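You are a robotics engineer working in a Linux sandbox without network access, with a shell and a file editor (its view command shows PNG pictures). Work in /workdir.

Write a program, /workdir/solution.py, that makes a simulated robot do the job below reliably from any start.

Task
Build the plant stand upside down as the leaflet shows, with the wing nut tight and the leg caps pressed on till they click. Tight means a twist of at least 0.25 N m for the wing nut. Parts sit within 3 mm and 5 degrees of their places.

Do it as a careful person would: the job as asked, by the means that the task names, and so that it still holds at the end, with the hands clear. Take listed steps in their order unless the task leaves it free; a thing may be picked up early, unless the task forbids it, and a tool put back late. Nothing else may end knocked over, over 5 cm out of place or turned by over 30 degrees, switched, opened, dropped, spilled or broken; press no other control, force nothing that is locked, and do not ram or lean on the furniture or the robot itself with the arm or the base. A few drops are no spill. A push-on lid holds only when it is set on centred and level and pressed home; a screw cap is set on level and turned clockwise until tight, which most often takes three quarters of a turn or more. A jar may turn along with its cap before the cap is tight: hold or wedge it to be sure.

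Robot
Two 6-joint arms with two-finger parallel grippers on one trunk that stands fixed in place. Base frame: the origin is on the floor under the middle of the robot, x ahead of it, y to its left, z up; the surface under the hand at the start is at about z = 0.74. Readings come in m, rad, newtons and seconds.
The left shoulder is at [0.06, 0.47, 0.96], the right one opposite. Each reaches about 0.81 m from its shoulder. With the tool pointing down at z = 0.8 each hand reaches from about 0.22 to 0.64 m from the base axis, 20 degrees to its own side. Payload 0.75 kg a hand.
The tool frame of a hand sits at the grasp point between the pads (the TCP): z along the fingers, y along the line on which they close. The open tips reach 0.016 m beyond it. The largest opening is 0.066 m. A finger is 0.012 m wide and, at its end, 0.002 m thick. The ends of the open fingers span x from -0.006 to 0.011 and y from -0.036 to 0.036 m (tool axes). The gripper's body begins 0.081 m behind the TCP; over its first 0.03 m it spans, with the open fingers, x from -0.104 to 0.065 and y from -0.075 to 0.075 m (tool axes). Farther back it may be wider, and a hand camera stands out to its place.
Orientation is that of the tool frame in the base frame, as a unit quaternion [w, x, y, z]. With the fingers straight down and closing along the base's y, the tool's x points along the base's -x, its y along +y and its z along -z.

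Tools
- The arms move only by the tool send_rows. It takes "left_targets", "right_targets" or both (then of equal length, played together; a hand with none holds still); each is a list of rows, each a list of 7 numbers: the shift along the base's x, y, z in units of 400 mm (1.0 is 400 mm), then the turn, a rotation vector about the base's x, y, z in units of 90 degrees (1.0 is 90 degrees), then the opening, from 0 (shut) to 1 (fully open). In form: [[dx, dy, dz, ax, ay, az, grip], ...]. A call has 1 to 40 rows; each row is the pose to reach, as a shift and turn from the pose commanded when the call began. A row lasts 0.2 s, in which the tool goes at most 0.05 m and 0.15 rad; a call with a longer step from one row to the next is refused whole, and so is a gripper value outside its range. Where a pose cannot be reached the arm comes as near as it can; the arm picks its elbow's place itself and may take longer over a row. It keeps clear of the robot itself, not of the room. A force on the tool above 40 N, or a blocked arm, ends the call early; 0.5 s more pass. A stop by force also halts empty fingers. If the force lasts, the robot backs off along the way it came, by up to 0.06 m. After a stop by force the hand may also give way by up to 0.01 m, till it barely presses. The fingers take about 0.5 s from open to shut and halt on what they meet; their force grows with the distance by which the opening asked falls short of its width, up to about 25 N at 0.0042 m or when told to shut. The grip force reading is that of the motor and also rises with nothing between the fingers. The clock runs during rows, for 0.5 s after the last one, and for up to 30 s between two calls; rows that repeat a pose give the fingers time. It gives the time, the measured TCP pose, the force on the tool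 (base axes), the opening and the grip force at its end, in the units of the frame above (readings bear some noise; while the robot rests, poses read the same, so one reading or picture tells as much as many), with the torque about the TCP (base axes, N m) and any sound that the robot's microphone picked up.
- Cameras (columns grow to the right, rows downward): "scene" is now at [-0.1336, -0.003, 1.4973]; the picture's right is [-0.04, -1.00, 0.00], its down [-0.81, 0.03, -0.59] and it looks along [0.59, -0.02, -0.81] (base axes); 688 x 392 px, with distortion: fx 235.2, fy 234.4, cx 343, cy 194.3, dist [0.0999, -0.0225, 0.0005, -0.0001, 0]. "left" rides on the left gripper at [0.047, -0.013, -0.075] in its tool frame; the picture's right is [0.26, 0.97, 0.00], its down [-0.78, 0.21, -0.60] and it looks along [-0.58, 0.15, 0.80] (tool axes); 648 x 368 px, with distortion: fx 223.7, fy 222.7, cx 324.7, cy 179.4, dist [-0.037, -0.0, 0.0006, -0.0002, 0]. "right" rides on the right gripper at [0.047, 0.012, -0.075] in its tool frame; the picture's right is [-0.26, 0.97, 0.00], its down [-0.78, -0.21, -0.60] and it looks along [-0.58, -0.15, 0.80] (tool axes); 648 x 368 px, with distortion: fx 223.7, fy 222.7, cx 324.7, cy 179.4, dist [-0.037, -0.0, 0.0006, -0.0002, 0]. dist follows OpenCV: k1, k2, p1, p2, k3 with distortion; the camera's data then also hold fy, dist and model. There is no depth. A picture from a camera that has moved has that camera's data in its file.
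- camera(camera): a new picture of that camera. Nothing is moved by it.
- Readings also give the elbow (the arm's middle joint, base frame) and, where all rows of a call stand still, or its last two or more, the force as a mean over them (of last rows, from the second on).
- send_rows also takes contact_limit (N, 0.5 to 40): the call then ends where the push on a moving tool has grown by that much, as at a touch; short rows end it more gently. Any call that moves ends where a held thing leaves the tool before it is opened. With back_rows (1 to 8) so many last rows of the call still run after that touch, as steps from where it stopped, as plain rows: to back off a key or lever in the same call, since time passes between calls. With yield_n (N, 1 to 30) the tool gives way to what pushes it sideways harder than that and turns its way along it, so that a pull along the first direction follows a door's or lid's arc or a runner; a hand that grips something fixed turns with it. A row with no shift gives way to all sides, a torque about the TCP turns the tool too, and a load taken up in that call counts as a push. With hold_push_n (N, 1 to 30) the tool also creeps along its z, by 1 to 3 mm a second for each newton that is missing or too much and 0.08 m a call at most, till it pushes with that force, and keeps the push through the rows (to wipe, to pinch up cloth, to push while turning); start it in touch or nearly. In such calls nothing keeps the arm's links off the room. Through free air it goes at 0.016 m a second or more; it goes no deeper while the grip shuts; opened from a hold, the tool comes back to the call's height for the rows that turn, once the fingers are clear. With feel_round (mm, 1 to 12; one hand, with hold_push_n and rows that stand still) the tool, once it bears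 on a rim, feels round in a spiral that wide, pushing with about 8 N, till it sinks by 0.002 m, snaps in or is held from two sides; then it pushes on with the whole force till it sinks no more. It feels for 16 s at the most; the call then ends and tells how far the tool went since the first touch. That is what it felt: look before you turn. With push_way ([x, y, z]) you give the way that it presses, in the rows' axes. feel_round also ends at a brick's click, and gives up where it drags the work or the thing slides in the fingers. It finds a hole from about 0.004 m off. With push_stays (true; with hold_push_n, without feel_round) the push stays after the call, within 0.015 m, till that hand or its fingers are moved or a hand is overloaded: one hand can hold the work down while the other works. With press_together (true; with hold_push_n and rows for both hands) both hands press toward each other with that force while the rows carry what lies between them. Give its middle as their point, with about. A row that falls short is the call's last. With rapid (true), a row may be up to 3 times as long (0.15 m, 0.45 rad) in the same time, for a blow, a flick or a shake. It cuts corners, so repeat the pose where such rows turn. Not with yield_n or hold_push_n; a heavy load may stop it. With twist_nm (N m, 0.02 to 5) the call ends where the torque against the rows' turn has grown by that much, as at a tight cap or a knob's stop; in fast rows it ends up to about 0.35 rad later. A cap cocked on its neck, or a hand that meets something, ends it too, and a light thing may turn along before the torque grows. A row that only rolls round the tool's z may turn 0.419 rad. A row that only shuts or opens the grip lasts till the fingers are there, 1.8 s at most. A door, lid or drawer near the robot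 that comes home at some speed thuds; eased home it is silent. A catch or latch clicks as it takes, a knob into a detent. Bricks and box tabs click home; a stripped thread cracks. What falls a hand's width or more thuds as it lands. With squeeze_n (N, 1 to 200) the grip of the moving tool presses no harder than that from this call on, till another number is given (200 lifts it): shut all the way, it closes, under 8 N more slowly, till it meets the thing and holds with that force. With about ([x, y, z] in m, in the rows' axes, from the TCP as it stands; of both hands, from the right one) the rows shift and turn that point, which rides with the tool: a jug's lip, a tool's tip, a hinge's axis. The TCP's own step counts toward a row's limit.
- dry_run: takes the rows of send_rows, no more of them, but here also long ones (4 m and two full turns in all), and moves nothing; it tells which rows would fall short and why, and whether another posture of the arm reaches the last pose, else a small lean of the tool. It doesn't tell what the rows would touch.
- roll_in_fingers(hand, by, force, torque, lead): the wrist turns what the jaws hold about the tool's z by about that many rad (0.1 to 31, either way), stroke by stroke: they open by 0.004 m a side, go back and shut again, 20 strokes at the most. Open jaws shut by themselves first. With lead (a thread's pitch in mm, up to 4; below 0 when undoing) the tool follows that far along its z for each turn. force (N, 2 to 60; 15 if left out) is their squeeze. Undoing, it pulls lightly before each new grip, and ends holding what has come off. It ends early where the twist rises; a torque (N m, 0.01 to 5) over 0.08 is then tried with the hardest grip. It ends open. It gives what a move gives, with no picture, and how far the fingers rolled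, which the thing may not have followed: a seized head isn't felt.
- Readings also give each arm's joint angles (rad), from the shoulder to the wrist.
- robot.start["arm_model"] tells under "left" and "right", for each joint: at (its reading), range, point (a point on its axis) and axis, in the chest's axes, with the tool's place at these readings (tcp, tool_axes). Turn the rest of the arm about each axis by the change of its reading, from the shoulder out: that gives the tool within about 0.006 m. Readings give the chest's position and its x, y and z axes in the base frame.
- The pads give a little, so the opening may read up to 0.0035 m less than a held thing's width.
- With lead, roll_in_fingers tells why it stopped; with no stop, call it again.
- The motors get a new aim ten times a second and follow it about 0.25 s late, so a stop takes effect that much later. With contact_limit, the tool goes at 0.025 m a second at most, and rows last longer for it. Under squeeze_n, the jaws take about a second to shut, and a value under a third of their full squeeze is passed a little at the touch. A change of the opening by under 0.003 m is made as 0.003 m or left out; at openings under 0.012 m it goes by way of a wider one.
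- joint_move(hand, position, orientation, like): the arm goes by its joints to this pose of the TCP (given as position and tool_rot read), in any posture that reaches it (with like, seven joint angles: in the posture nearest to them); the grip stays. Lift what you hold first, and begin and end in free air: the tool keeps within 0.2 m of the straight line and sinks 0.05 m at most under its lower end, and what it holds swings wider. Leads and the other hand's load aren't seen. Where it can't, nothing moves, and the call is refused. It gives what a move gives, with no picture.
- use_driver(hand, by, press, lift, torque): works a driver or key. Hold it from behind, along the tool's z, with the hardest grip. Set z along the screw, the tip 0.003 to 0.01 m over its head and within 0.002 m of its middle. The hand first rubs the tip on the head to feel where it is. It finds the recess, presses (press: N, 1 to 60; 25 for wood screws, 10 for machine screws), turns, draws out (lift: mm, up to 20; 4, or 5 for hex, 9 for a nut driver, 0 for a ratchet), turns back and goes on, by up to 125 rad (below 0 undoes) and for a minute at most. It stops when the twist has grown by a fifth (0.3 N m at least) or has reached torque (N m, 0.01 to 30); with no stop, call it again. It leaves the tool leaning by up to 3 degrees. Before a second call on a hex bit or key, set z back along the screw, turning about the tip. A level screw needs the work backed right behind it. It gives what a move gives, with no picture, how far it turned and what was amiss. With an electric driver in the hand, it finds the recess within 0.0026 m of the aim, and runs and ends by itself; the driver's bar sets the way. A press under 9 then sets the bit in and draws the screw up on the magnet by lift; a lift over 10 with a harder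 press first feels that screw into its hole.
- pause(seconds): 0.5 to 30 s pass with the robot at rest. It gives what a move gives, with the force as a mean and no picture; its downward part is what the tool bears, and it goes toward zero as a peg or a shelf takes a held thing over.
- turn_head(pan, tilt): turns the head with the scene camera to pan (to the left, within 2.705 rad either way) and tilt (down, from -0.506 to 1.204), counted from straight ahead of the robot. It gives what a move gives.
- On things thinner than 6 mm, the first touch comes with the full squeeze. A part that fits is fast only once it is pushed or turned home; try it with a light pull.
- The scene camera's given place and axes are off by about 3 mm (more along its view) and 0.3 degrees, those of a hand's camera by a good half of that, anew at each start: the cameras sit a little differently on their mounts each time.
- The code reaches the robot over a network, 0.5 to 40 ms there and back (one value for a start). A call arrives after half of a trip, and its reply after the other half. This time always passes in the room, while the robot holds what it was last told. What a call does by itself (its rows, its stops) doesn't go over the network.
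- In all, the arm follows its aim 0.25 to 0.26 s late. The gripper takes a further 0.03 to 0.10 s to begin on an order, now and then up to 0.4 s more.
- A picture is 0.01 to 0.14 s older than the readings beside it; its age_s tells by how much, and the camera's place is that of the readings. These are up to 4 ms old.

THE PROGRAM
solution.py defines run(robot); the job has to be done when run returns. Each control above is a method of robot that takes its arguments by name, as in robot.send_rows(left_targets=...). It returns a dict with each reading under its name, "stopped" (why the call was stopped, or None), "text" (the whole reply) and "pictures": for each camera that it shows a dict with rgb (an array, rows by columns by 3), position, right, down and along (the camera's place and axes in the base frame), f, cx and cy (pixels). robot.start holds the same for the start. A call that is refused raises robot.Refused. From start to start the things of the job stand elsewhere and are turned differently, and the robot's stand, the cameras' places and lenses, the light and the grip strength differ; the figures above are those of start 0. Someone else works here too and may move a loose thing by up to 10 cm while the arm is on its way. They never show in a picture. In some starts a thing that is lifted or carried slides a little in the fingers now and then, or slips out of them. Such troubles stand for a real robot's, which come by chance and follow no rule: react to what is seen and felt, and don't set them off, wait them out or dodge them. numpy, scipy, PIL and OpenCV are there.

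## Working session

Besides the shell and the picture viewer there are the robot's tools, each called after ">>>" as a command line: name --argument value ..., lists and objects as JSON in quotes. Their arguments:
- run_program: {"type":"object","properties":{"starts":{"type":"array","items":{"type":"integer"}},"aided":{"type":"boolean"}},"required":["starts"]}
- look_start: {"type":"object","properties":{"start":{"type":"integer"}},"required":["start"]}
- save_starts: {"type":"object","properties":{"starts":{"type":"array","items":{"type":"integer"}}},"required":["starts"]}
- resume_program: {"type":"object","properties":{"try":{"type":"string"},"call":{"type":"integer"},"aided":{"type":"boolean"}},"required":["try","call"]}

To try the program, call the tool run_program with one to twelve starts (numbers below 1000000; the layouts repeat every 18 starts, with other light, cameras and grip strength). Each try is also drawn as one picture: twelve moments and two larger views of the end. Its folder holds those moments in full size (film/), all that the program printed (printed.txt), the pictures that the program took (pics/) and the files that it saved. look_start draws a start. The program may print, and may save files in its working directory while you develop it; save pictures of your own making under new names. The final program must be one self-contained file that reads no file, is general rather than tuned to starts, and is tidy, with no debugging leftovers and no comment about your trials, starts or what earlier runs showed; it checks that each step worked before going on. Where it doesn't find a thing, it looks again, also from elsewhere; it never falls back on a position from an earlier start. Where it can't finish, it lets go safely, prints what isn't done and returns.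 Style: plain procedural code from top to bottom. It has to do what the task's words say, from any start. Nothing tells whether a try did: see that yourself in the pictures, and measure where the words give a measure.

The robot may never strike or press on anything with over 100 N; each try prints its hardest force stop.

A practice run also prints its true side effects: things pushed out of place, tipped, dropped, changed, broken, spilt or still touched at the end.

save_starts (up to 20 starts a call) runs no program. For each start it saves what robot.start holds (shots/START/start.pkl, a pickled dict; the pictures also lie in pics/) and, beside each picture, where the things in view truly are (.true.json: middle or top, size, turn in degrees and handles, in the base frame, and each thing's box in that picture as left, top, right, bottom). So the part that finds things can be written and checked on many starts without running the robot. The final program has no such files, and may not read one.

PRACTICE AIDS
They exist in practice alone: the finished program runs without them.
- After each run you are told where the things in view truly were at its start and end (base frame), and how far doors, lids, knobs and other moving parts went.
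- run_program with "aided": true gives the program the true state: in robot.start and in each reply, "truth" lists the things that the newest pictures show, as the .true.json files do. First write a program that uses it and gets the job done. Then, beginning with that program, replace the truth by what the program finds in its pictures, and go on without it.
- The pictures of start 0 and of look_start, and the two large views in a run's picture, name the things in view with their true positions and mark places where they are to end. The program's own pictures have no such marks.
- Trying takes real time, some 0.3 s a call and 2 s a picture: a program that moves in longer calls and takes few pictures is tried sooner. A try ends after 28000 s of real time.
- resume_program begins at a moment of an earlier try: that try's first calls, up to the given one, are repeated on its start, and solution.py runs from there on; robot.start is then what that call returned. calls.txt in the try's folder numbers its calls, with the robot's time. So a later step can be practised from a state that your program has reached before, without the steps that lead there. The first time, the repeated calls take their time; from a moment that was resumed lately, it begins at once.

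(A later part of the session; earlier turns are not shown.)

```bash
cd /workdir && cat src/p9*.py
```

```text
# ---------------------------------------------------------------- setting a part on the stand
# A seat is a part's pose in the frame of the top. The entry is the height above its seat at
# which a part first meets the pins, the stud or the post.

DISC_SEAT, NUT_SEAT, CAP_SEAT = PLATE_THICK, PLATE_THICK + HUB_HEIGHT, POST_HEIGHT - 0.0143
ENTRY = dict(leg=PIN_HEIGHT, disc=STUD_HEIGHT - DISC_SEAT, nut=STUD_HEIGHT - NUT_SEAT, cap=POST_HEIGHT - CAP_SEAT)
FOCUS = dict(leg=np.array([0.038, 0.038, 0.0]), disc=np.zeros(3), nut=np.zeros(3), cap=np.zeros(3))


def sight_error(view, model, pose, others, focus):
    """How well a fit in this view would place the focus sideways."""
    points, _, normals = visible_edges(view, model, pose, others)
    slopes = edge_slopes(view, pose, points, normals)
    spread = np.linalg.inv(slopes.T @ slopes + trust(0.005, 0.005, 0.003, 0.02, 0.02, 0.05))
    effect = np.c_[np.eye(3), np.cross(np.eye(3), focus).T][:2]
    return np.sqrt(np.trace(effect @ spread @ effect.T))


def seat_costs(job, arm, kind, seats, grasps):
    """What it costs to bring a part to each seat with each grasp."""
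    top = job["top"]
    poses = (top["pose"] @ seats)[:, None] @ grasps
    blocks = [(top["model"]["boxes"], top["pose"]), TRUNK] + job["fixtures"]
    costs = hand_costs(arm, blocks, poses.reshape(-1, 4, 4), WIDTH[kind]).reshape(poses.shape[:2])
    costs[~reachable(arm, shifted(poses, UP * (ENTRY[kind] + 0.018)), 0.01)] = np.inf
    if kind == "leg":
        view = dict(arm["lens"], blind=finger_mask(arm["lens"], arm["mount"], WIDTH[kind]))
        for k, j in zip(*np.nonzero(np.isfinite(costs))):
            torque = gravity_torque(arm["hand"], backward(arm["hand"], poses[k, j]), burden_of(kind, grasps[j]))[1]
            leg, stand = inverse(grasps[j] @ arm["mount"]), inverse(shifted(poses[k, j], UP * 0.016) @ arm["mount"]) @ top["pose"]
            error = np.hypot(sight_error(view, MODELS[kind], leg, (), FOCUS[kind]),
                             sight_error(view, top["model"], stand, [(MODELS[kind]["solids"], leg)], place_of(seats[k], FOCUS[kind])))
            costs[k, j] += error / 0.0004 + 1.2 * max(0, torque - SHOULDER_STRENGTH + 0.4) + 6 * max(0, np.arccos(-grasps[j, 2, 2]) - 0.2)
            note("   option", j % 4, round(PITCHES[j // 4], 2), "torque", round(torque, 1), "sight", mm(error), round(costs[k, j], 2)) if VERBOSE else 0  #D
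    return costs


def misfit(kind, place, pose):
    """Shift and turn of a part's focus away from its place."""
    focus = frame(np.eye(3), FOCUS[kind])
    return difference(place @ focus, pose @ focus)


def sight_seat(job, arm, seat, model):
    """Where the held part belongs, as the hand camera sees it now. Round parts may keep their turn."""
    view, kind = hand_view(job, arm), arm["load"]["kind"]
    if not check_hold(job, arm, view) or np.linalg.norm(arm["hold"][:3, 2] - arm["grasp"][2, :3]) > 0.22:
        raise Setback("the %s does not sit well in the fingers" % kind)
    place = see_again(job, view, job["top"], model) @ seat
    return place @ upright(0, 0, 0, yaw_of(inverse(place) @ held_pose(arm))) if kind in ("disc", "nut") else place


def align(job, arm, seat, model, offset):
    """Steer the held part to just above its entry; gives its place."""
    kind = arm["load"]["kind"]
    arm["burden"] = burden_of(kind, inverse(arm["hold"]))
    for look in range(8):
        place = shifted(sight_seat(job, arm, seat, model), offset)
        above = shifted(place, UP * (ENTRY[kind] + 0.004))
        error = misfit(kind, above, held_pose(arm))
        note("  align", look, mm(error)) if VERBOSE else 0  #D
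        if np.linalg.norm(error * (1, 1, 0.12, 0.012, 0.012, 0.05 if kind == "leg" else 0.015)) < 0.0006 + 0.0001 * look:
            note("  aligned", look, mm(error), "call", job["calls"])  #D
            return place
        goal, focus = above @ inverse(arm["hold"]), place_of(arm["hold"], FOCUS[kind])
        if error[2] < -0.002:
            settle(job, arm, shifted(tool_pose(arm), -UP * error[2]), focus)
        settle(job, arm, goal, focus, 0.0005)
    raise Setback("the %s cannot be lined up with its place" % kind)


def bear_down(job, arm, goal, focus, push):
    """Move toward a goal while pushing down with this force."""
    mass, centre = burden_of(arm["load"]["kind"], inverse(arm["hold"]))
    arm["burden"] = (mass - push / 9.81, centre)
    steer(job, arm, goal, focus, free=False)


def sink(job, arm, place, height, hardest):
    """Lower the held part to this height over its place; where it sticks, push a little harder."""
    goal, focus, push = place @ inverse(arm["hold"]), place_of(arm["hold"], FOCUS[arm["load"]["kind"]]), 0
    now = (place_of(tool_pose(arm), focus) - place_of(goal, focus))[2]
    trace = []  #D
    while now > height + 0.0007 and push <= hardest:
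        bear_down(job, arm, shifted(goal, UP * max(now - 0.003, height - 0.0015)), focus, push)
        before, now = now, (place_of(tool_pose(arm), focus) - place_of(goal, focus))[2]
        trace.append("%d:%.1f" % (push, 1000 * now))  #D
        push = 0 if before - now > 0.0012 else push + 3
    note("  sink", *trace)  #D


def insert(job, arm, seat, model, depth):
    """Line the held part up and lower it till it is this deep in; if it lands on the rim, lift it and try again."""
    kind = arm["load"]["kind"]
    for trial in range(5):
        offset = 0.0007 * about(2, 2.1 * trial)[:, 0] * (trial > 1)
        place = align(job, arm, seat, model, offset)
        sink(job, arm, place, ENTRY[kind] - depth - 0.002, 6)
        place = sight_seat(job, arm, seat, model)
        error = misfit(kind, place, held_pose(arm))
        note("  in", mm(error))  #D
        if error[2] < ENTRY[kind] - depth and np.hypot(*error[:2]) < 0.0035 and np.hypot(*error[3:5]) < 0.06:
            return place
    raise Setback("the %s does not go on" % kind)


def bring(job, arm, kind, seats, grasps, more_costs=0):
    """Fetch a part and carry it over one of these seats, which is returned."""
    costs = seat_costs(job, arm, kind, seats, grasps) + more_costs
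    grasp = fetch(job, arm, kind, grasps, costs.min(0), job["top"]["pose"] @ seats[0])
    seat = seats[costs[:, grasp].argmin()]
    goal = shifted(job["top"]["pose"] @ seat, UP * (ENTRY[kind] + 0.017)) @ inverse(arm["hold"])
    note(" bring", arm["hand"], kind, "cost", round(costs[:, grasp].min(), 2), "torque", round(gravity_torque(arm["hand"], backward(arm["hand"], goal), arm["burden"])[1], 1), "r", round(np.linalg.norm((goal[:3, 3] - SHOULDER[arm["hand"]])[:2]), 3))  #D
    if kind != "leg" or apart(held_pose(arm), job["top"]["pose"] @ seat) > 0.015:
        travel(job, arm, goal)
    return seat


def build_in(job, thing, seat):
    job["things"] = [other for other in job["things"] if other is not thing]
    job["top"]["model"] = joined_model(job["top"]["model"], placed_model(thing["model"], seat))
    job["built"].append((thing["kind"], seat))


def inspect(job, arm, thing, seat):
    """Look how far the part that was let go is from its seat."""
    view, kind = hand_view(job, arm), thing["kind"]
    stand = see_again(job, view, job["top"])
    fit = max((fit_resting(job, view, thing, pose, 2) for pose in (stand @ seat, thing["pose"])), key=merit)
    note(" inspect", kind, fit["count"], round(fit["share"], 2), mm(misfit(kind, stand @ seat, fit["pose"])), "call", job["calls"])  #D
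    if not convincing(fit):
        thing["dropped"] = True
        lose(thing)
        raise Setback("the %s is not in its place" % kind)
    thing["pose"] = fit["pose"]
    return misfit(kind, stand @ seat, fit["pose"])


def confirm(job, arm, thing, seat):
    error = inspect(job, arm, thing, seat)
    if np.abs(error[:3]).max() > 0.0022 or np.hypot(*error[3:5]) > 0.045:
        raise Setback("the %s is not right down" % thing["kind"])
    build_in(job, thing, seat)


# ---------------------------------------------------------------- getting ready

def get_bearings(job):
    """Find the table and all parts, and calibrate both arms."""
    if job["table"] is None or job["top"]["pose"] is None:
        view = scene_view(job)
        find_table(job, view)
        find_fixtures(job, view)
        find_things(job, view, ("top", "leg", "disc"))
    find_missing(job, ["top"])
    for hand in HANDS:
        if not job[hand]["calibrated"]:
            calibrate_arm(job, job[hand])
    find_missing(job, list(PATCHES))


def share_out(top_pose):
    """Hand, seat and reach for each corner: two to an arm, the farther one first."""
    reach = {hand: [np.linalg.norm(((top_pose @ seat)[:3, 3] - SHOULDER[hand])[:2]) for seat in SEATS] for hand in HANDS}
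    order = np.argsort(np.subtract(reach["left"], reach["right"]))
    return [(hand, SEATS[k], reach[hand][k]) for hand, corners in zip(HANDS, (order[:2], order[2:]))
            for k in sorted(corners, key=lambda k: -reach[hand][k])]


def site_cost(job, pose, spare):
    """The longest reach to a corner, if the top is on the table and the left hand can stand upright over the stud."""
    over_stud = frame(pointing_down(0), pose[:3, 3] + UP * 0.065)
    wrist = backward("left", over_stud)[2] - job["left"]["offsets"][2]
    if wrist < JOINT_LOW[2] + 0.04 + 10 * spare or inside_table(job, apply(pose, box_corners(MODELS["top"]["boxes"][0]))).min() < spare - 0.025:
        return np.inf
    return max(0.53, *[reach for _, _, reach in share_out(pose)])


def swept(way):
    """The room that the top takes along a way through these poses."""
    return [surroundings(nudged(start, difference(start, end) * share), TOP_HALF)
            for start, end in zip(way, way[1:]) for share in np.linspace(0, 1, 2 + int(apart(start, end) / 0.025 + abs(difference(start, end)[5]) / 0.12))]


def in_the_way(job, way):
    things = [thing for thing in job["things"] if thing is not job["top"] and thing["pose"] is not None and thing["pose"][2, 3] < TABLE + 0.015]
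    points = np.array([apply(thing["pose"], np.resize(thing["model"]["points"], MODELS["leg"]["points"].shape)) for thing in things])
    return [thing for thing, gap in zip(things, clearance(swept(way), points)) if gap < (0.01 if thing["kind"] == "leg" else 0.022)] if things else []


def way_through(start, places, turn):
    """Poses of the top along a way. The stud turns it only as it slides, so a long turn takes extra strokes to and fro."""
    while True:
        gone = np.cumsum(np.linalg.norm(np.diff([start[:3, 3]] + places, axis=0), axis=1)) + 1e-6
        if abs(turn) < 2 * gone[-1]:
            return [start] + [upright(*place, yaw_of(start) + turn * share) for place, share in zip(places, gone / gone[-1])]
        places = places + [places[-1] + (0.05, 0, 0), places[-1]]


def best_way(job, immovable):
    """A straight or angled way for the top to a good site, with few things to clear off; None if it may stay."""
    start = job["top"]["pose"]
    skew = (yaw_of(start) + np.pi / 4) % (np.pi / 2) - np.pi / 4
    turns = [0] if abs(skew) < 0.2 or job["built"] else [0, -skew]
    sites = [upright(x, y, start[2, 3], yaw_of(start) + turn) for x in np.arange(0.35, 0.52, 0.01) for y in np.arange(-0.04, 0.15, 0.01) for turn in turns]
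    costs = np.array([site_cost(job, site, 0.012) + 0.05 * apart(site, start) + 0.02 * abs(difference(site, start)[5]) for site in sites])
    best = site_cost(job, start, 0) - (0.06 if job["built"] else 0.018), None
    for k in np.argsort(costs)[:80]:
        here, there = start[:3, 3], sites[k][:3, 3]
        for bends in ([], [here + (there - here) * (1, 0, 0)], [here + (there - here) * (0, 1, 0)]):
            way, cost = way_through(start, bends + [there], difference(start, sites[k])[5]), costs[k] + 0.002 * len(bends)
            if cost < best[0]:
                cost += sum(np.inf if any(thing is other for other in immovable) else 0.008 for thing in in_the_way(job, way))
                best = min(best, (cost, way), key=lambda option: option[0])
    if np.isinf(best[0]):
        raise Setback("the way for the top cannot be cleared")
    return best[1]


def place_top(job):
    """Draw the top by its stud to where both arms can work on it."""
    top, immovable = job["top"], []
    for _ in range(10):
        find_missing(job, ["top"])
        way = best_way(job, immovable)
        if way is None:
            return
        blockers = in_the_way(job, way)
        note("site", way[-1][:2, 3], len(way), round(site_cost(job, way[-1], 0.012), 3), "now", round(site_cost(job, top["pose"], 0), 3), [thing["kind"] for thing in blockers])  #D
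        if blockers:
            if not any(put_aside(job, thing, swept(way) + [surroundings(way[-1], TOP_HALF + 0.04)]) for thing in blockers):
                immovable += blockers[:1]
            continue
        costs = [pick_costs(job, job[hand], top, GRASPS["top"])
                 + sum(hand_costs(job[hand], obstacles(job, [top]), pose @ GRASPS["top"], WIDTH["top"]) for pose in way[1:]) for hand in HANDS]
        if np.isinf(costs).all():
            clear_round(job, nearer_arm(job, top["pose"][:3, 3]), top)
            continue
        which, grasp = np.unravel_index(np.argmin(costs), np.shape(costs))
        arm = job[HANDS[which]]
        take_hold(job, arm, top, GRASPS["top"][grasp])
        for pose in way[1:]:
            slide(job, arm, pose)
        let_go(job, arm)
        see_again(job, hand_view(job, arm), top)
    raise Setback("the top does not stay in its place")


def gather_parts(job):
    """While the top is still bare, move the parts that the growing stand would put out of reach."""
    for _ in range(8):
        take_stock(job, list(PATCHES))
        blocks = obstacles(job) + [(MODELS["leg"]["boxes"], job["top"]["pose"] @ seat) for seat in SEATS]
        near = [thing for thing in job["things"][1:] if is_by_stand(job, thing, 0.12)]
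        near = [thing for thing in near if np.isinf(pick_costs(job, owner(job, thing), thing, GRASPS[thing["kind"]], blocks)).all()
                and not (thing["kind"] == "cap" and owner(job, thing) is job["left"] and thing["pose"][1, 3] < 0)]
        if not near:
            return
        if not put_aside(job, near[0], by_stand(job, 0.01 if near[0]["kind"] == "leg" else 0.06)):
            clear_round(job, owner(job, near[0]), near[0])


def share_caps(job):
    """Give the left arm two caps while the bare top can serve to pass them over."""
    left, grasps = job["left"], GRASPS["cap"][np.abs(GRASPS["cap"][:, 2, 2]) > 0.999]
    for _ in range(8):
        take_stock(job, ["top", "cap"])
        caps = sorted(loose(job, "cap"), key=lambda cap: reach_to(left, cap))[:2]
        far = [cap for cap in caps if pick_costs(job, left, cap, GRASPS["cap"]).min() > 0.8 and reach_to(left, cap) > 0.55]
        near = [cap for cap in caps if reach_to(left, cap) > 0.55 or is_by_stand(job, cap, 0.06)]
        if far:
            if not relocate(job, job["right"], far[0], left, GRASPS["cap"][np.abs(GRASPS["cap"][:, 2, 2]) > 0.98]):
                make_ready(job, job["right"], far[0], grasps)
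        elif near:
            if not relocate(job, left, near[0], left, grasps, by_stand(job, 0.05)):
                make_ready(job, left, near[0], grasps)
        else:
            return
    raise Setback("the caps cannot be shared out")


# ---------------------------------------------------------------- the steps of the leaflet

def next_corner(job, kind):
    """The arm and the leg's seat at the next corner that lacks a part of this kind."""
    done = [seat for built, seat in job["built"] if built == kind]
    return next((job[hand], seat) for hand, seat, _ in share_out(job["top"]["pose"]) if all(apart(seat, other) > 0.01 for other in done))


def fit_leg(job):
    place_top(job)
    arm, seat = next_corner(job, "leg")
    bring(job, arm, "leg", seat[None], GRASPS["leg"])
    leg = arm["load"]
    sink(job, arm, insert(job, arm, seat, None, 0.003), 0, 6)
    let_go(job, arm)
    confirm(job, arm, leg, seat)


def fit_disc(job):
    place_top(job)
    arm, grasps = job["left"], GRASPS["disc"][np.abs(GRASPS["disc"][:, 2, 2]) > 0.95]
    seat = bring(job, arm, "disc", upright(0, 0, DISC_SEAT, ALL_ROUND), grasps)
    disc = arm["load"]
    sink(job, arm, insert(job, arm, seat, None, 0.004), 0, 6)
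    let_go(job, arm)
    confirm(job, arm, disc, upright(0, 0, DISC_SEAT))


def roll(job, arm, angle):
    """Turn the wrist alone to this angle. The nut shifts a little in the fingers, which may stop the call."""
    try:
        send_aims(job, arm, [np.r_[arm["aim"][:5], angle]])
    except Setback as setback:
        note("  roll", setback, arm["opening"])  #D
        if arm["opening"] < 0.012:
            raise


def start_nut(job, arm):
    """Set the nut on the stud, give it nearly a turn, and try with a light pull whether the thread has taken."""
    seats = upright(0, 0, NUT_SEAT, np.arange(48) * np.pi / 24)
    rolls = backward("left", (job["top"]["pose"] @ seats)[:, None] @ SCREWING_GRASPS)[..., 5] - arm["offsets"][5]
    seat = bring(job, arm, "nut", seats, SCREWING_GRASPS, np.abs(rolls + 2.7))
    for trial in range(4):
        sink(job, arm, align(job, arm, seat, None, 0.0007 * about(2, 2.1 * trial)[:, 0] * (trial > 0)), ENTRY["nut"] - 0.001, 3)
        arm["burden"] = (-0.25, TIP)
        follow(job, arm, [true_joints(arm)], free=False)
        for _ in range(3):
            if arm["joints"][5] < 2.7:
                roll(job, arm, 2.9)
        height, arm["burden"] = tool_pose(arm)[2, 3], (0.25, TIP)
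        steer(job, arm, shifted(tool_pose(arm), UP * 0.003), TIP, free=False)
        note("  pull", mm(tool_pose(arm)[2, 3] - height), "op", arm["opening"])  #D
        if not holding(arm) and arm["opening"] < 0.012:
            raise Setback("the nut has slipped")
        if tool_pose(arm)[2, 3] < height + 0.0025:
            arm["load"].update(pose=levelled(held_pose(arm), TABLE + TOP_THICK + STUD_HEIGHT - 0.001), threaded=True)
            arm.update(load=None, burden=NO_BURDEN)
            follow(job, arm, [true_joints(arm)], free=False)
            return
        raise_load(job, arm, 0.006)
        roll(job, arm, -2.7)
    raise Setback("the thread does not take")


def sight_nut(job, arm, nut):
    """The nut's pose on the stud and its height over its seat."""
    view = hand_view(job, arm)
    stand, back = see_again(job, view, job["top"]), inverse(view["pose"])
    prior, others = trust(0.0003, 0.0003, 0.002, 0.005, 0.005, 0.3), neighbours(job, view, nut)
    for height in [(inverse(job["top"]["pose"]) @ nut["pose"])[2, 3], *np.linspace(NUT_SEAT + 0.002, STUD_HEIGHT, 3)]:
        trials = sweep(view, nut["model"], stand @ upright(0, 0, np.clip(height, NUT_SEAT, STUD_HEIGHT)), 0.003, ALL_ROUND / 2)[:3]
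        fit = max((refine(view, nut["model"], back @ stand @ upright(0, 0, height + more, yaw_of(inverse(stand) @ trial)), prior, others)
                   for trial in trials for more in (0.001, -0.002)), key=merit)
        note("  nut", fit["count"], round(fit["share"], 2), mm((inverse(stand) @ view["pose"] @ fit["pose"])[:3, 3] - UP * NUT_SEAT), end=" ")  #D
        if convincing(fit):
            on_stand = inverse(stand) @ view["pose"] @ fit["pose"]
            nut.update(pose=job["top"]["pose"] @ on_stand, threaded=True)
            return stand @ on_stand, on_stand[2, 3] - NUT_SEAT
    nut.update(threaded=False, dropped=True)
    lose(nut)
    raise Setback("the nut is not to be seen on the stud")


def look_at_stud(job, arm, nut):
    """A nut that was lost near the stud may well sit on it."""
    if nut["pose"] is None:
        nut["pose"] = job["top"]["pose"] @ upright(0, 0, STUD_HEIGHT, job["chance"].random() * np.pi)
    set_opening(job, arm, FULL_OPENING)
    travel(job, arm, backed(min(nut["pose"] @ SCREWING_GRASPS, key=lambda pose: abs(backward("left", pose)[5])), 0.02))
    try:
        sight_nut(job, arm, nut)
    except Setback:
        if nut["pose"] is not None:
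            raise


def fit_nut(job):
    """Run the nut down in half turns, the last ones in small steps, till the wrist feels it tight."""
    arm, nut = job["left"], next(thing for thing in job["things"] if thing["kind"] == "nut")
    find_missing(job, ["top"])
    if nut["threaded"] or (nut["pose"] is None and np.linalg.norm((nut["last place"] - job["top"]["pose"][:3, 3])[:2]) < 0.02):
        look_at_stud(job, arm, nut)
    if not nut["threaded"]:
        place_top(job)
        start_nut(job, arm)
    for _ in range(24):
        set_opening(job, arm, FULL_OPENING)
        if arm["joints"][5] > 0:
            roll(job, arm, -0.5)
        seen, height = sight_nut(job, arm, nut)
        goals = seen @ SCREWING_GRASPS
        rolls = backward("left", goals)[:, 5] - arm["offsets"][5]
        first = np.argmin(rolls + 10 * (rolls < -2.9))
        goal = goals[first] @ frame(np.eye(3), (-0.0008, 0, -0.001))
        roll(job, arm, rolls[first])
        if np.linalg.norm((goal - tool_pose(arm))[:3, 3]) > 0.008:
            glide(job, arm, goal)
        settle(job, arm, goal, TIP * (0, 0, 1), 0.0007)
        set_opening(job, arm, 0)
        note("q5", round(arm["joints"][5], 2), "op", arm["opening"], end=" ")  #D
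        while 0.012 < arm["opening"] < 0.026 and arm["aim"][5] < 2.85 and arm["twist"] < 0.5:
            roll(job, arm, min(2.9, arm["aim"][5] + (np.clip((0.53 - arm["twist"]) / 1.6, 0.05, 0.3) if height < 0.002 else 6)))
            note("%.2f/%.2f/%.1f" % (arm["joints"][5], arm["twist"], 1000 * arm["opening"]), end=" ") if arm["twist"] > 0.14 or height > 0.002 else 0  #D
        note()  #D
        if arm["twist"] >= 0.5:
            follow(job, arm, [true_joints(arm)], free=False)
            set_opening(job, arm, FULL_OPENING)
            if sight_nut(job, arm, nut)[1] < 0.0015:
                glide(job, arm, backed(tool_pose(arm), HOVER))
                build_in(job, nut, inverse(job["top"]["pose"]) @ nut["pose"])
                return
    raise Setback("the nut does not get tight")


def press(job, arm, pushes):
    """Push straight down, harder and harder, till the click is heard."""
    for push in pushes:
        if "snap" not in job["heard"]:
            arm["burden"] = (-push / 9.81, TIP)
            steer(job, arm, shifted(tool_pose(arm), -UP * 0.002), TIP, free=False)
            note("  press", push, mm(place_of(tool_pose(arm), TIP)), arm["force"], job["heard"])  #D


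def press_with_tips(job, arm, cap):
    """Press a cap that sits loose on its post with the shut fingertips."""
    goal = cap["pose"] @ upright(0, 0, CAP_HEIGHT) @ frame(inverse(cap["pose"])[:3, :3] @ tool_pose(arm)[:3, :3], np.zeros(3)) @ frame(np.eye(3), -TIP)
    set_opening(job, arm, 0.008)
    glide(job, arm, shifted(goal, UP * 0.005))
    settle(job, arm, shifted(goal, UP * 0.005))
    press(job, arm, (3, 3, 6, 10, 15, 20, 24, 28, 32))
    arm["burden"] = NO_BURDEN
    glide(job, arm, backed(tool_pose(arm), HOVER))


def fit_cap(job):
    find_missing(job, ["top"])
    arm, corner = next_corner(job, "cap")
    model = joined_model(job["top"]["model"], dict(placed_model(MODELS["leg"], corner), solids=[], boxes=[]))
    seat = bring(job, arm, "cap", corner @ upright(0, 0, CAP_SEAT, QUARTERS), GRASPS["cap"])
    cap, job["heard"] = arm["load"], ""
    try:
        sink(job, arm, insert(job, arm, seat, model, 0.004), 0, 3)
        press(job, arm, (10, 15, 20, 24, 28))
        let_go(job, arm)
        if "snap" not in job["heard"]:
            inspect(job, arm, cap, seat)
            press_with_tips(job, arm, cap)
    except Setback:
        if "snap" not in job["heard"]:
            raise
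        arm["load"] = None
    error = inspect(job, arm, cap, seat) if "snap" not in job["heard"] else np.zeros(6)
    note("  cap", mm(inspect(job, arm, cap, seat)))  #D
    if np.abs(error[:3]).max() > 0.001:
        raise Setback("the cap has not clicked")
    build_in(job, cap, seat)


# ---------------------------------------------------------------- the whole job

def put_back(job, arm):
    """Set down what the hand holds, on a free spot if there is one. A cap may have been the wrong way up."""
    thing = arm["load"]
    thing["dropped"] |= thing["kind"] == "cap"
    if thing is job["top"] or lowest_of(thing, held_pose(arm)) < TABLE + 0.004:
        return let_go(job, arm)
    raise_load(job, arm, 0.015)
    thing["pose"] = held_pose(arm)
    rest = np.eye(4) if tilt_of(thing["pose"]) < 0.8 else shifted(thing["pose"], -UP * lowest_of(thing, thing["pose"]))
    grasps = np.array([inverse(arm["hold"]), arm["grasp"]])
    plan = choose_spot(job, arm, thing, grasps, np.array([0, 2]), rest, arm, grasps[:0], by_stand(job))
    if plan and not arm["stuck"]:
        arm["stuck"] = True
        set_down(job, arm, plan[1])
    else:
        sink(job, arm, shifted(thing["pose"], UP * (TABLE - lowest_of(thing, thing["pose"]))), 0, 6)
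        let_go(job, arm)
        thing["dropped"] = True
    arm["stuck"] = False


def on_stud(job, pose):
    top = job["top"]["pose"]
    return top is not None and np.linalg.norm((pose - top)[:2, 3]) < 0.005 and tilt_of(pose) < 0.1


def look_below(job, arm):
    """What has slipped out may lie right below the fingers, on its seat even; if not, it has to be looked for."""
    thing, pose = arm["load"], held_pose(arm)
    thing.update(dropped=thing is not job["top"], pose=pose)
    lose(thing)
    arm.update(load=None, burden=NO_BURDEN, stuck=False)
    open_and_leave(job, arm)
    view = hand_view(job, arm)
    fit = max((fit_resting(job, view, thing, shifted(pose, -UP * fall), 3) for fall in np.arange(0, 0.04, 0.006)), key=merit)
    note("  below", fit["count"], round(fit["share"], 2), mm(difference(pose, fit["pose"])))  #D
    if convincing(fit) and (thing["kind"] != "cap" or fit["pose"][2, 3] > TABLE + POST_HEIGHT):
        thing.update(pose=at_rest(job, thing, fit["pose"]), dropped=thing["kind"] not in ("top", "cap"),
                     threaded=thing["kind"] == "nut" and on_stud(job, fit["pose"]))


def free_hands(job):
    """After a setback: set down what is still held, and note what has slipped out."""
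    for hand in HANDS:
        arm = job[hand]
        if arm["load"] and holding(arm):
            put_back(job, arm)
        elif arm["load"]:
            look_below(job, arm)
        elif arm["grip"] == 0:
            arm["burden"] = NO_BURDEN
            open_and_leave(job, arm)


def attempt(job, step):
    """Take a step up to eight times; gives what stood in its way the last time, or None."""
    trouble = None
    for _ in range(8):
        note("==", step.__name__, "call", job["calls"], "t", round(time.process_time())); keep_state(job, step)  #D
        try:
            free_hands(job)
            step(job)
            return None
        except Setback as setback:
            trouble = setback
            note("SETBACK", setback, "call", job["calls"]); TROUBLES.append("%s %d: %s" % (step.__name__, job["calls"], setback))  #D
    return trouble


def withdraw(job):
    free_hands(job)
    for hand in HANDS:
        park(job, job[hand])


def begin(robot):
    kinds = ["top"] + 4 * ["leg"] + ["disc", "nut"] + 4 * ["cap"]
    things = [{"kind": kind, "model": MODELS[kind], "pose": None, "last place": np.array([0.4, 0.0, TABLE]),
               "seen before": False, "zone": [], "dropped": False, "threaded": False} for kind in kinds]
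    job = dict(robot=robot, things=things, top=things[0], built=[], table=None, fixtures=[], heard="", chance=np.random.default_rng(0))
    for hand in HANDS:
        job[hand] = dict(hand=hand, offsets=np.zeros(6), bias=np.zeros((2, 6)), mount=CAMERA_MOUNT[hand], calibrated=False,
                         parked=False, stuck=False, bumps=[], grip=1.0, width=0.0, load=None, burden=NO_BURDEN)
    take_readings(job, robot.start)
    for hand in HANDS:
        calibrate_mount(job[hand], robot.start["pictures"][hand])
        take_charge(job, job[hand])
    return job


STEPS = ([("finding the parts", get_bearings), ("placing the top", place_top), ("gathering the parts", gather_parts),
          ("sharing out the caps", share_caps)]
         + 4 * [("a leg", fit_leg)] + [("the disc", fit_disc), ("the wing nut", fit_nut)] + 4 * [("a cap", fit_cap)])


def run(robot):
    job = begin(robot)
    robot.turn_head(pan=0.0, tilt=0.95)
    job["calls"] += 1  #D
    for k, (_, step) in enumerate(STEPS):
        trouble = attempt(job, step)
        if trouble:
            print("Stopped, because %s. Not done: %s." % (trouble, ", ".join(name for name, _ in STEPS[k:])))
            break
    else:
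        print("The stand is built.")
    attempt(job, withdraw)
```

```bash
cd /workdir && cat src/p4*.py src/p5*.py
```

```text
# ---------------------------------------------------------------- moving an arm
# "offsets" turn the joint readings into true angles. Gravity and friction leave each joint
# short of its aim, so the aim leads by as much; "bias" is what experience adds to that for
# either way of turning. "burden" is a mass at a place in the tool frame, below zero for a push.

LINK_MASSES = (0.53, 0.54, 0.21)
FRICTION = np.array([2.6, 11.3, 6.0, 1.9, 3.4, 3.0]) * 1e-3
LOAD_FRICTION = np.array([0.0, 1.8, 0.4, 0.6, 0.3, 0.0]) * 1e-3
SOFTNESS = np.array([23.0, 5.3, 3.1, 17.7, 8.1, 84.0]) * 1e-3
SHOULDER_STRENGTH = 8.3
NO_BURDEN = (0.0, np.zeros(3))


class Setback(Exception):
    """A step did not work and has to be taken up afresh."""


def take_readings(job, reply):
    """The joint angles are coarse, so they are touched up to agree with the tool's position."""
    for hand in HANDS:
        joints = np.delete(reply[hand + "_joint angles"], 2) * JOINT_SIGNS[hand]
        places = forward(hand, varied(joints))[:, :3, 3]
        slopes = (places[1:] - places[0]) / 1e-4
        touch_up = slopes @ np.linalg.solve(slopes.T @ slopes + 0.05 * np.eye(3), reply[hand + "_position"] - places[0])
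        job[hand].update(joints=joints + np.clip(touch_up, -0.0015, 0.0015), opening=reply[hand + "_opening"],
                         twist=abs(reply[hand + "_wrist_torque"][2]))
        job[hand].update(force=np.array(reply.get(hand + "_mean force", reply[hand + "_ft_force"])), torque=np.array(reply[hand + "_wrist_torque"]), raw=joints)  #D
    job["heard"] += "".join(line for line in reply["text"].splitlines() if line.startswith("heard"))
    job["calls"] = job.get("calls", -1) + 1  #D
    for line in reply["text"].split("\n"):  #D
        if not line.startswith(("time", "left_", "right_", "left joints", "right joints", "chest", "head", "stops so far")): note("TEXT", line)  #D


def true_joints(arm):
    return arm["joints"] + arm["offsets"]


def tool_pose(arm):
    return forward(arm["hand"], true_joints(arm))


def gravity_torque(hand, joints, burden):
    joints = varied(joints)
    poses = forward(hand, joints)
    moment = (LINK_MASSES[0] * UPPER_ARM * np.cos(joints[..., 1] + ELBOW_BEND) + LINK_MASSES[1] * wrist_of(poses)[..., 2]
              + LINK_MASSES[2] * poses[..., 2, 3] + burden[0] * place_of(poses, burden[1])[..., 2])
    return 9.81 * (moment[..., :1] - moment[..., 1:]) / 1e-4


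def overloaded(hand, joints, burden):
    """Whether the shoulder is too weak to rise in this posture; it can still hold and sink."""
    return gravity_torque(hand, joints, burden)[..., 1] > SHOULDER_STRENGTH


def aim_for(arm, joints, sides):
    """The aim that brings the joints to these true angles from the given sides, or rests them there."""
    torque = gravity_torque(arm["hand"], joints, arm["burden"])
    down, up = arm["bias"]
    aim = (joints - arm["offsets"] - SOFTNESS * torque + (up + down) / 2
           + sides * (FRICTION + LOAD_FRICTION * np.abs(torque) + (up - down) / 2))
    return np.clip(aim, JOINT_LOW - 0.02, JOINT_HIGH + 0.025)


def take_charge(job, arm):
    """Command the arm to stay where it is, so that its aim is known."""
    aim, hand = aim_for(arm, true_joints(arm), 0), arm["hand"]
    pose = forward(hand, aim)
    try:
        take_readings(job, job["robot"].joint_move(
            hand=hand, position=pose[:3, 3].tolist(), like=np.insert(aim * JOINT_SIGNS[hand], 2, 0).tolist(),
            orientation=np.roll(Rotation.from_matrix(pose[:3, :3]).as_quat(), 1).tolist()))
        arm["aim"] = aim
    except job["robot"].Refused as refusal:
        note("REFUSED", refusal)  #D
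        arm["aim"] = arm["joints"]


def send_aims(job, arm, aims, pace=0.025):
    """Run the arm through these joint aims, at most pace metres a row."""
    hand, track = arm["hand"], [arm["aim"]]
    for aim in aims:
        step = difference(*forward(hand, np.array([track[-1], aim])))
        count = int(1 + max(np.linalg.norm(step[:3]) / pace, np.linalg.norm(step[3:]) / 0.12, np.abs(aim - track[-1]).max() / 0.14))
        track += list(np.linspace(track[-1], aim, count + 1)[1:])
    for first in range(1, len(track), 40):
        part = np.array(track[first:first + 40])
        origin, poses = forward(hand, arm["aim"]), forward(hand, part)
        rows = np.c_[(poses[:, :3, 3] - origin[:3, 3]) / 0.4, rotation_vector(poses[:, :3, :3] @ origin[:3, :3].T) / (np.pi / 2),
                     np.full(len(part), arm["grip"])]
        reply = job["robot"].send_rows(**{hand + "_targets": rows.tolist()})
        take_readings(job, reply)
        arm["aim"] = part[-1]
        if reply["stopped"]:
            if arm["opening"] < 0.004:
                arm["burden"] = NO_BURDEN
            else:
                arm["bumps"].append(tool_pose(arm))
            take_charge(job, arm)
            raise Setback("the %s arm was stopped: %s" % (hand, reply["stopped"]))


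def follow(job, arm, track, pace=0.025, free=True):
    """Move through these true joint angles and rest there. A joint that starts or turns back
    first takes up its slack. A move through free air improves the bias."""
    last, sides, aims = true_joints(arm), np.zeros(6), []
    for joints in track:
        ways = np.where(np.abs(joints - last) > 4e-4, np.sign(joints - last), sides)
        if not aims or np.any(ways[1:3] != sides[1:3]):
            aims.append(aim_for(arm, last, ways))
        aims.append(aim_for(arm, joints, ways))
        last, sides = joints, ways
    send_aims(job, arm, aims + aims[-1:] * 2 + [aim_for(arm, last, 0)], pace)
    short = last - true_joints(arm)
    if free and np.abs(short).max() > 0.05:
        note("short", short)  #D
        take_charge(job, arm)
        raise Setback("the %s arm fell short of its goal" % arm["hand"])
    if free:
        arm["bias"] = np.clip(arm["bias"] + 0.5 * np.clip(short, -0.008, 0.008) * [sides < 0, sides > 0], -0.015, 0.015)
    LAGS.append((arm["hand"], arm["burden"][0], free, len(track), sides, short))  #D


def glide(job, arm, goal, pace=0.02, free=True):
    """Move the tool in a straight line."""
    start = tool_pose(arm)
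    step = difference(start, goal)
    count = int(1 + max(np.linalg.norm(step[:3]) / 0.012, np.linalg.norm(step[3:]) / 0.1))
    track = backward(arm["hand"], np.array([nudged(start, step * share) for share in np.linspace(0, 1, count + 1)[1:]]))
    if np.abs(np.diff(np.vstack([true_joints(arm), track]), axis=0)).max() > 1:
        raise Setback("the %s wrist would have to turn over" % arm["hand"])
    follow(job, arm, np.clip(track, JOINT_LOW + arm["offsets"], JOINT_HIGH + arm["offsets"]), pace, free)


def steer(job, arm, goal, focus, height_spread=0.0006, tilt_spread=0.008, free=True):
    """One small move that brings the focus (tool frame) to its goal with as few joints as will do."""
    hand, joints = arm["hand"], true_joints(arm)
    poses = forward(hand, varied(joints))
    errors = np.c_[place_of(goal, focus) - place_of(poses, focus), rotation_vector(goal[:3, :3] @ np.swapaxes(poses[:, :3, :3], 1, 2))]
    errors /= (0.0002, 0.0002, height_spread, tilt_spread, tilt_spread, 0.003)
    slopes = (errors[0] - errors[1:]).T / 1e-4
    spreads = np.array([0.02, 0.012, 0.03, 0.02, 0.04, 0.08])
    while True:
        step = np.linalg.solve(slopes.T @ slopes + trust(*spreads), slopes.T @ errors[0])
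        worth = np.abs(step) / 0.0008
        worth[(arm["joints"] + step < JOINT_LOW - 0.01) & (step < 0)] = 0
        if step[1] < 0 and overloaded(hand, joints, arm["burden"]):
            worth[1] = 0
        worth[spreads < 1e-6] = 1
        if worth.min() >= 1:
            break
        spreads[worth.argmin()] = 1e-7
    follow(job, arm, [joints + step], 0.02, free)


def settle(job, arm, goal, focus=TIP, within=0.001, free=True):
    """Close in on a pose by the joint readings."""
    for _ in range(4):
        pose = tool_pose(arm)
        error, turn = place_of(goal, focus) - place_of(pose, focus), rotation_vector(goal[:3, :3] @ pose[:3, :3].T)
        if np.linalg.norm(error * (1, 1, 0.4)) < within and np.linalg.norm(turn * (1, 1, 5)) < 30 * within:
            break
        steer(job, arm, goal, focus, free=free)


def set_opening(job, arm, opening):
    grip = min(1.0, opening / FULL_OPENING)
    if grip != arm["grip"]:
        arm["grip"] = grip
        send_aims(job, arm, [arm["aim"]] * 4)


# ---------------------------------------------------------------- keeping clear
# A block is a list of boxes with a pose.

TRUNK = ([(-0.3, 0.14, -0.6, 0.6, 0.0, 0.95)], np.eye(4))


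def obstacles(job, without=()):
    blocks = job["fixtures"] + [TRUNK]
    for thing in job["things"]:
        if all(thing is not other for other in without):
            blocks = blocks + (thing["zone"] if thing["pose"] is None else [(thing["model"]["boxes"], thing["pose"])])
    return blocks


def clearance(blocks, points):
    """For each set of points (sets, points, 3), the distance to the nearest box, up to 5 cm."""
    gap = np.full(len(points), 0.05)
    low, high = points.min(1) - 0.05, points.max(1) + 0.05
    for boxes, pose in blocks:
        boxes = np.array(boxes)
        first, last = boxes[:, ::2].min(0), boxes[:, 1::2].max(0)
        middle, half = place_of(pose, (first + last) / 2), np.abs(pose[:3, :3]) @ (last - first) / 2
        sets = np.flatnonzero(np.all((high > middle - half) & (low < middle + half), axis=1))
        local = apply(inverse(pose), points[sets])
        near = np.all((local > first - 0.05) & (local < last + 0.05), axis=-1)
        local, distance = local[near], 0.05
        for box in boxes:
            outside = np.maximum(box[::2] - local, local - box[1::2])
            distance = np.minimum(distance, np.linalg.norm(np.maximum(outside, 0), axis=1) + np.minimum(outside.max(1), 0))
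        np.minimum.at(gap, sets[np.nonzero(near)[0]], distance)
    return gap


def room(blocks, poses, points):
    """Clearance of points that ride with the tool, from the table too."""
    placed = apply(poses, points)
    return np.minimum(clearance(blocks, placed), placed[..., 2].min(1) - TABLE)


def hand_points(arm):
    points = gripper_points(max(arm["opening"], arm["grip"] * FULL_OPENING))
    return np.vstack([points, apply(arm["hold"], arm["load"]["model"]["points"])]) if arm["load"] else points


def route(arm, start, goal, height, side, timing):
    """Joint angles along a way that rises, swings round the shoulder by a point to one side, and sinks."""
    hand, shoulder = arm["hand"], SHOULDER[arm["hand"]]
    ends = forward(hand, np.array([start, goal]))[:, :3, 3] - shoulder
    share = np.linspace(0, 1, 25)
    across = np.interp(share, (0.12, 0.88), (0, 1))
    bearing = np.interp(across, (0, 1), np.arctan2(ends[:, 1], ends[:, 0]))
    places = np.interp(across, (0, 1), np.hypot(ends[:, 0], ends[:, 1]))[:, None] * about(2, bearing)[..., 0]
    places += np.interp(across, (0, 0.4, 0.6, 1), (0, 1, 1, 0))[:, None] * side
    if height < 0:
        places[:, 2] = np.interp(share, (0.2, 0.45, 0.55, 0.8), (ends[0, 2], *[ends[:, 2].min()] * 2, ends[1, 2]))
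    else:
        places[:, 2] = np.interp(share, (0, 0.12, 0.88, 1), (ends[0, 2], *[ends[:, 2].max() + height] * 2, ends[1, 2]))
    axes = forward(hand, start + np.interp(share, timing, (0, 1))[:, None] * (goal - start))[:, :3, :3]
    wrists = places - HAND_LENGTH * axes[..., 2]
    longest = np.linalg.norm(wrist_of(forward(hand, JOINT_LOW + arm["offsets"])) - shoulder)
    radius = np.linalg.norm(wrists[:, :2], axis=1)
    wrists[:, :2] *= (np.clip(radius, 0.2, np.sqrt(np.maximum(longest ** 2 - wrists[:, 2] ** 2, 0.04))) / radius)[:, None]
    track = backward(hand, frame(axes, shoulder + wrists + HAND_LENGTH * axes[..., 2]))
    track[0], track[-1] = start, goal
    return track


def drivable(arm, track):
    readings, steps = track[1:-1] - arm["offsets"], np.diff(track, axis=0)
    if np.abs(steps).max() > 1.6 or np.any((readings < JOINT_LOW - 0.02) | (readings > JOINT_HIGH + 0.02)):
        return False
    return arm["burden"][0] < 0.3 or np.minimum(steps[:, 1], 0) @ overloaded(arm["hand"], track[:-1], arm["burden"]) > -0.012


def find_way(job, arm, goal):
    """The cheapest way with room to spare, or else the roomiest, with the share of room it lacks. A load is carried low."""
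    hand, blocks, points = arm["hand"], obstacles(job, [arm["load"]]), hand_points(arm)
    start, end = true_joints(arm), backward(hand, goal)
    sides = [np.zeros(3)] + [reach * about(2, angle)[:, 0] for reach in (0.06, 0.13) for angle in np.arange(8) * np.pi / 4]
    options = [(max(height, -0.01) * (3 if arm["load"] else 0.3) + np.linalg.norm(side) + 0.01 * k, height, side, timing)
               for height in (-1, 0, 0.015, 0.035, 0.07, 0.11, 0.15, 0.2) for side in sides
               for k, timing in enumerate([(0.12, 0.88), (0.42, 0.58), (0.12, 0.4), (0.6, 0.88)])]
    ends = room(blocks, forward(hand, np.array([start, end])), points)
    best = (-0.75, None)
    for _, height, side, timing in sorted(options, key=lambda option: option[0]):
        track = route(arm, start, end, height, side, timing)
        if not drivable(arm, track):
            continue
        for count in (9, 25, 97):
            steps = np.linspace(0, len(track) - 1, count)
            poses = forward(hand, np.array([np.interp(steps, np.arange(len(track)), joint) for joint in track.T]).T)
            gone = np.linalg.norm(poses[:, None, :3] - poses[[0, -1], :3], axis=2) @ (0.05, 0.05, 0.05, 1)
            wanted = np.minimum((ends - 0.003 + 0.15 * gone).min(1), 0.012 if arm["load"] else 0.025)
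            spare = ((room(blocks, poses, points) - wanted) / np.maximum(wanted, 0.008)).min()
            if spare <= best[0]:
                break
        else:
            best = (spare, track)
            if spare >= 0:
                break
    if best[0] < 0: note("tight way", hand, round(best[0], 2))  #D
    return best


def travel(job, arm, goal):
    """Go to a pose round whatever is in the way, with the other arm parked."""
    if not job[OTHER_HAND[arm["hand"]]]["parked"]:
        park(job, job[OTHER_HAND[arm["hand"]]])
    spare, track = find_way(job, arm, goal)
    if spare < -0.3 and not arm["load"] and not arm["parked"]:
        park(job, arm)
        spare, track = find_way(job, arm, goal)
    drive(job, arm, track)


def among_legs(job, arm, track):
    """Whether a way leads low past a loose leg, which the hand could knock over if it has been moved."""
    points = apply(forward(arm["hand"], np.array(track)), hand_points(arm)).reshape(-1, 3)
    points = points[points[:, 2] < TABLE + POST_HEIGHT + 0.005]
    return len(points) > 0 and any(np.linalg.norm(points[:, :2] - leg["pose"][:2, 3], axis=1).min() < 0.1
                                   for leg in loose(job, "leg") if leg is not arm["load"])


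def drive(job, arm, track):
    """Follow a way; among loose legs, a stretch at a time and with a look round after each."""
    if track is None:
        raise Setback("there is no free way for the %s arm" % arm["hand"])
    kept = [track[0]]
    for joints in track[1:-1]:
        if np.abs(joints - kept[-1]).max() > 0.02:
            kept.append(joints)
    kept, done, arm["parked"] = kept + [track[-1]], 0, False
    gone = np.r_[0, np.cumsum(np.linalg.norm(np.diff(forward(arm["hand"], np.array(kept))[:, :3, 3], axis=0), axis=1))]
    for k in range(1, len(kept) - 1):
        if gone[k] > gone[done] + 0.11 and gone[k] < gone[-1] - 0.04 and arm["burden"][0] < 0.3 and among_legs(job, arm, kept[k:k + 7]):
            follow(job, arm, kept[done + 1:k + 1], 0.025 if arm["load"] else 0.04)
            watch(job, hand_view(job, arm))
            watch(job, scene_view(job, clear=False))
            done = k
    follow(job, arm, kept[done + 1:], 0.025 if arm["load"] else 0.04)


def park(job, arm):
    """Fold the arm beside its shoulder, out of the scene camera's view."""
    if not arm["parked"]:
        outward = np.sign(SHOULDER[arm["hand"]][1]) * 0.55
        goal = frame(pointing_down(outward), SHOULDER[arm["hand"]] + about(2, outward) @ (0.25, 0, 0.06))
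        drive(job, arm, find_way(job, arm, goal)[1])
        arm["parked"] = True
```

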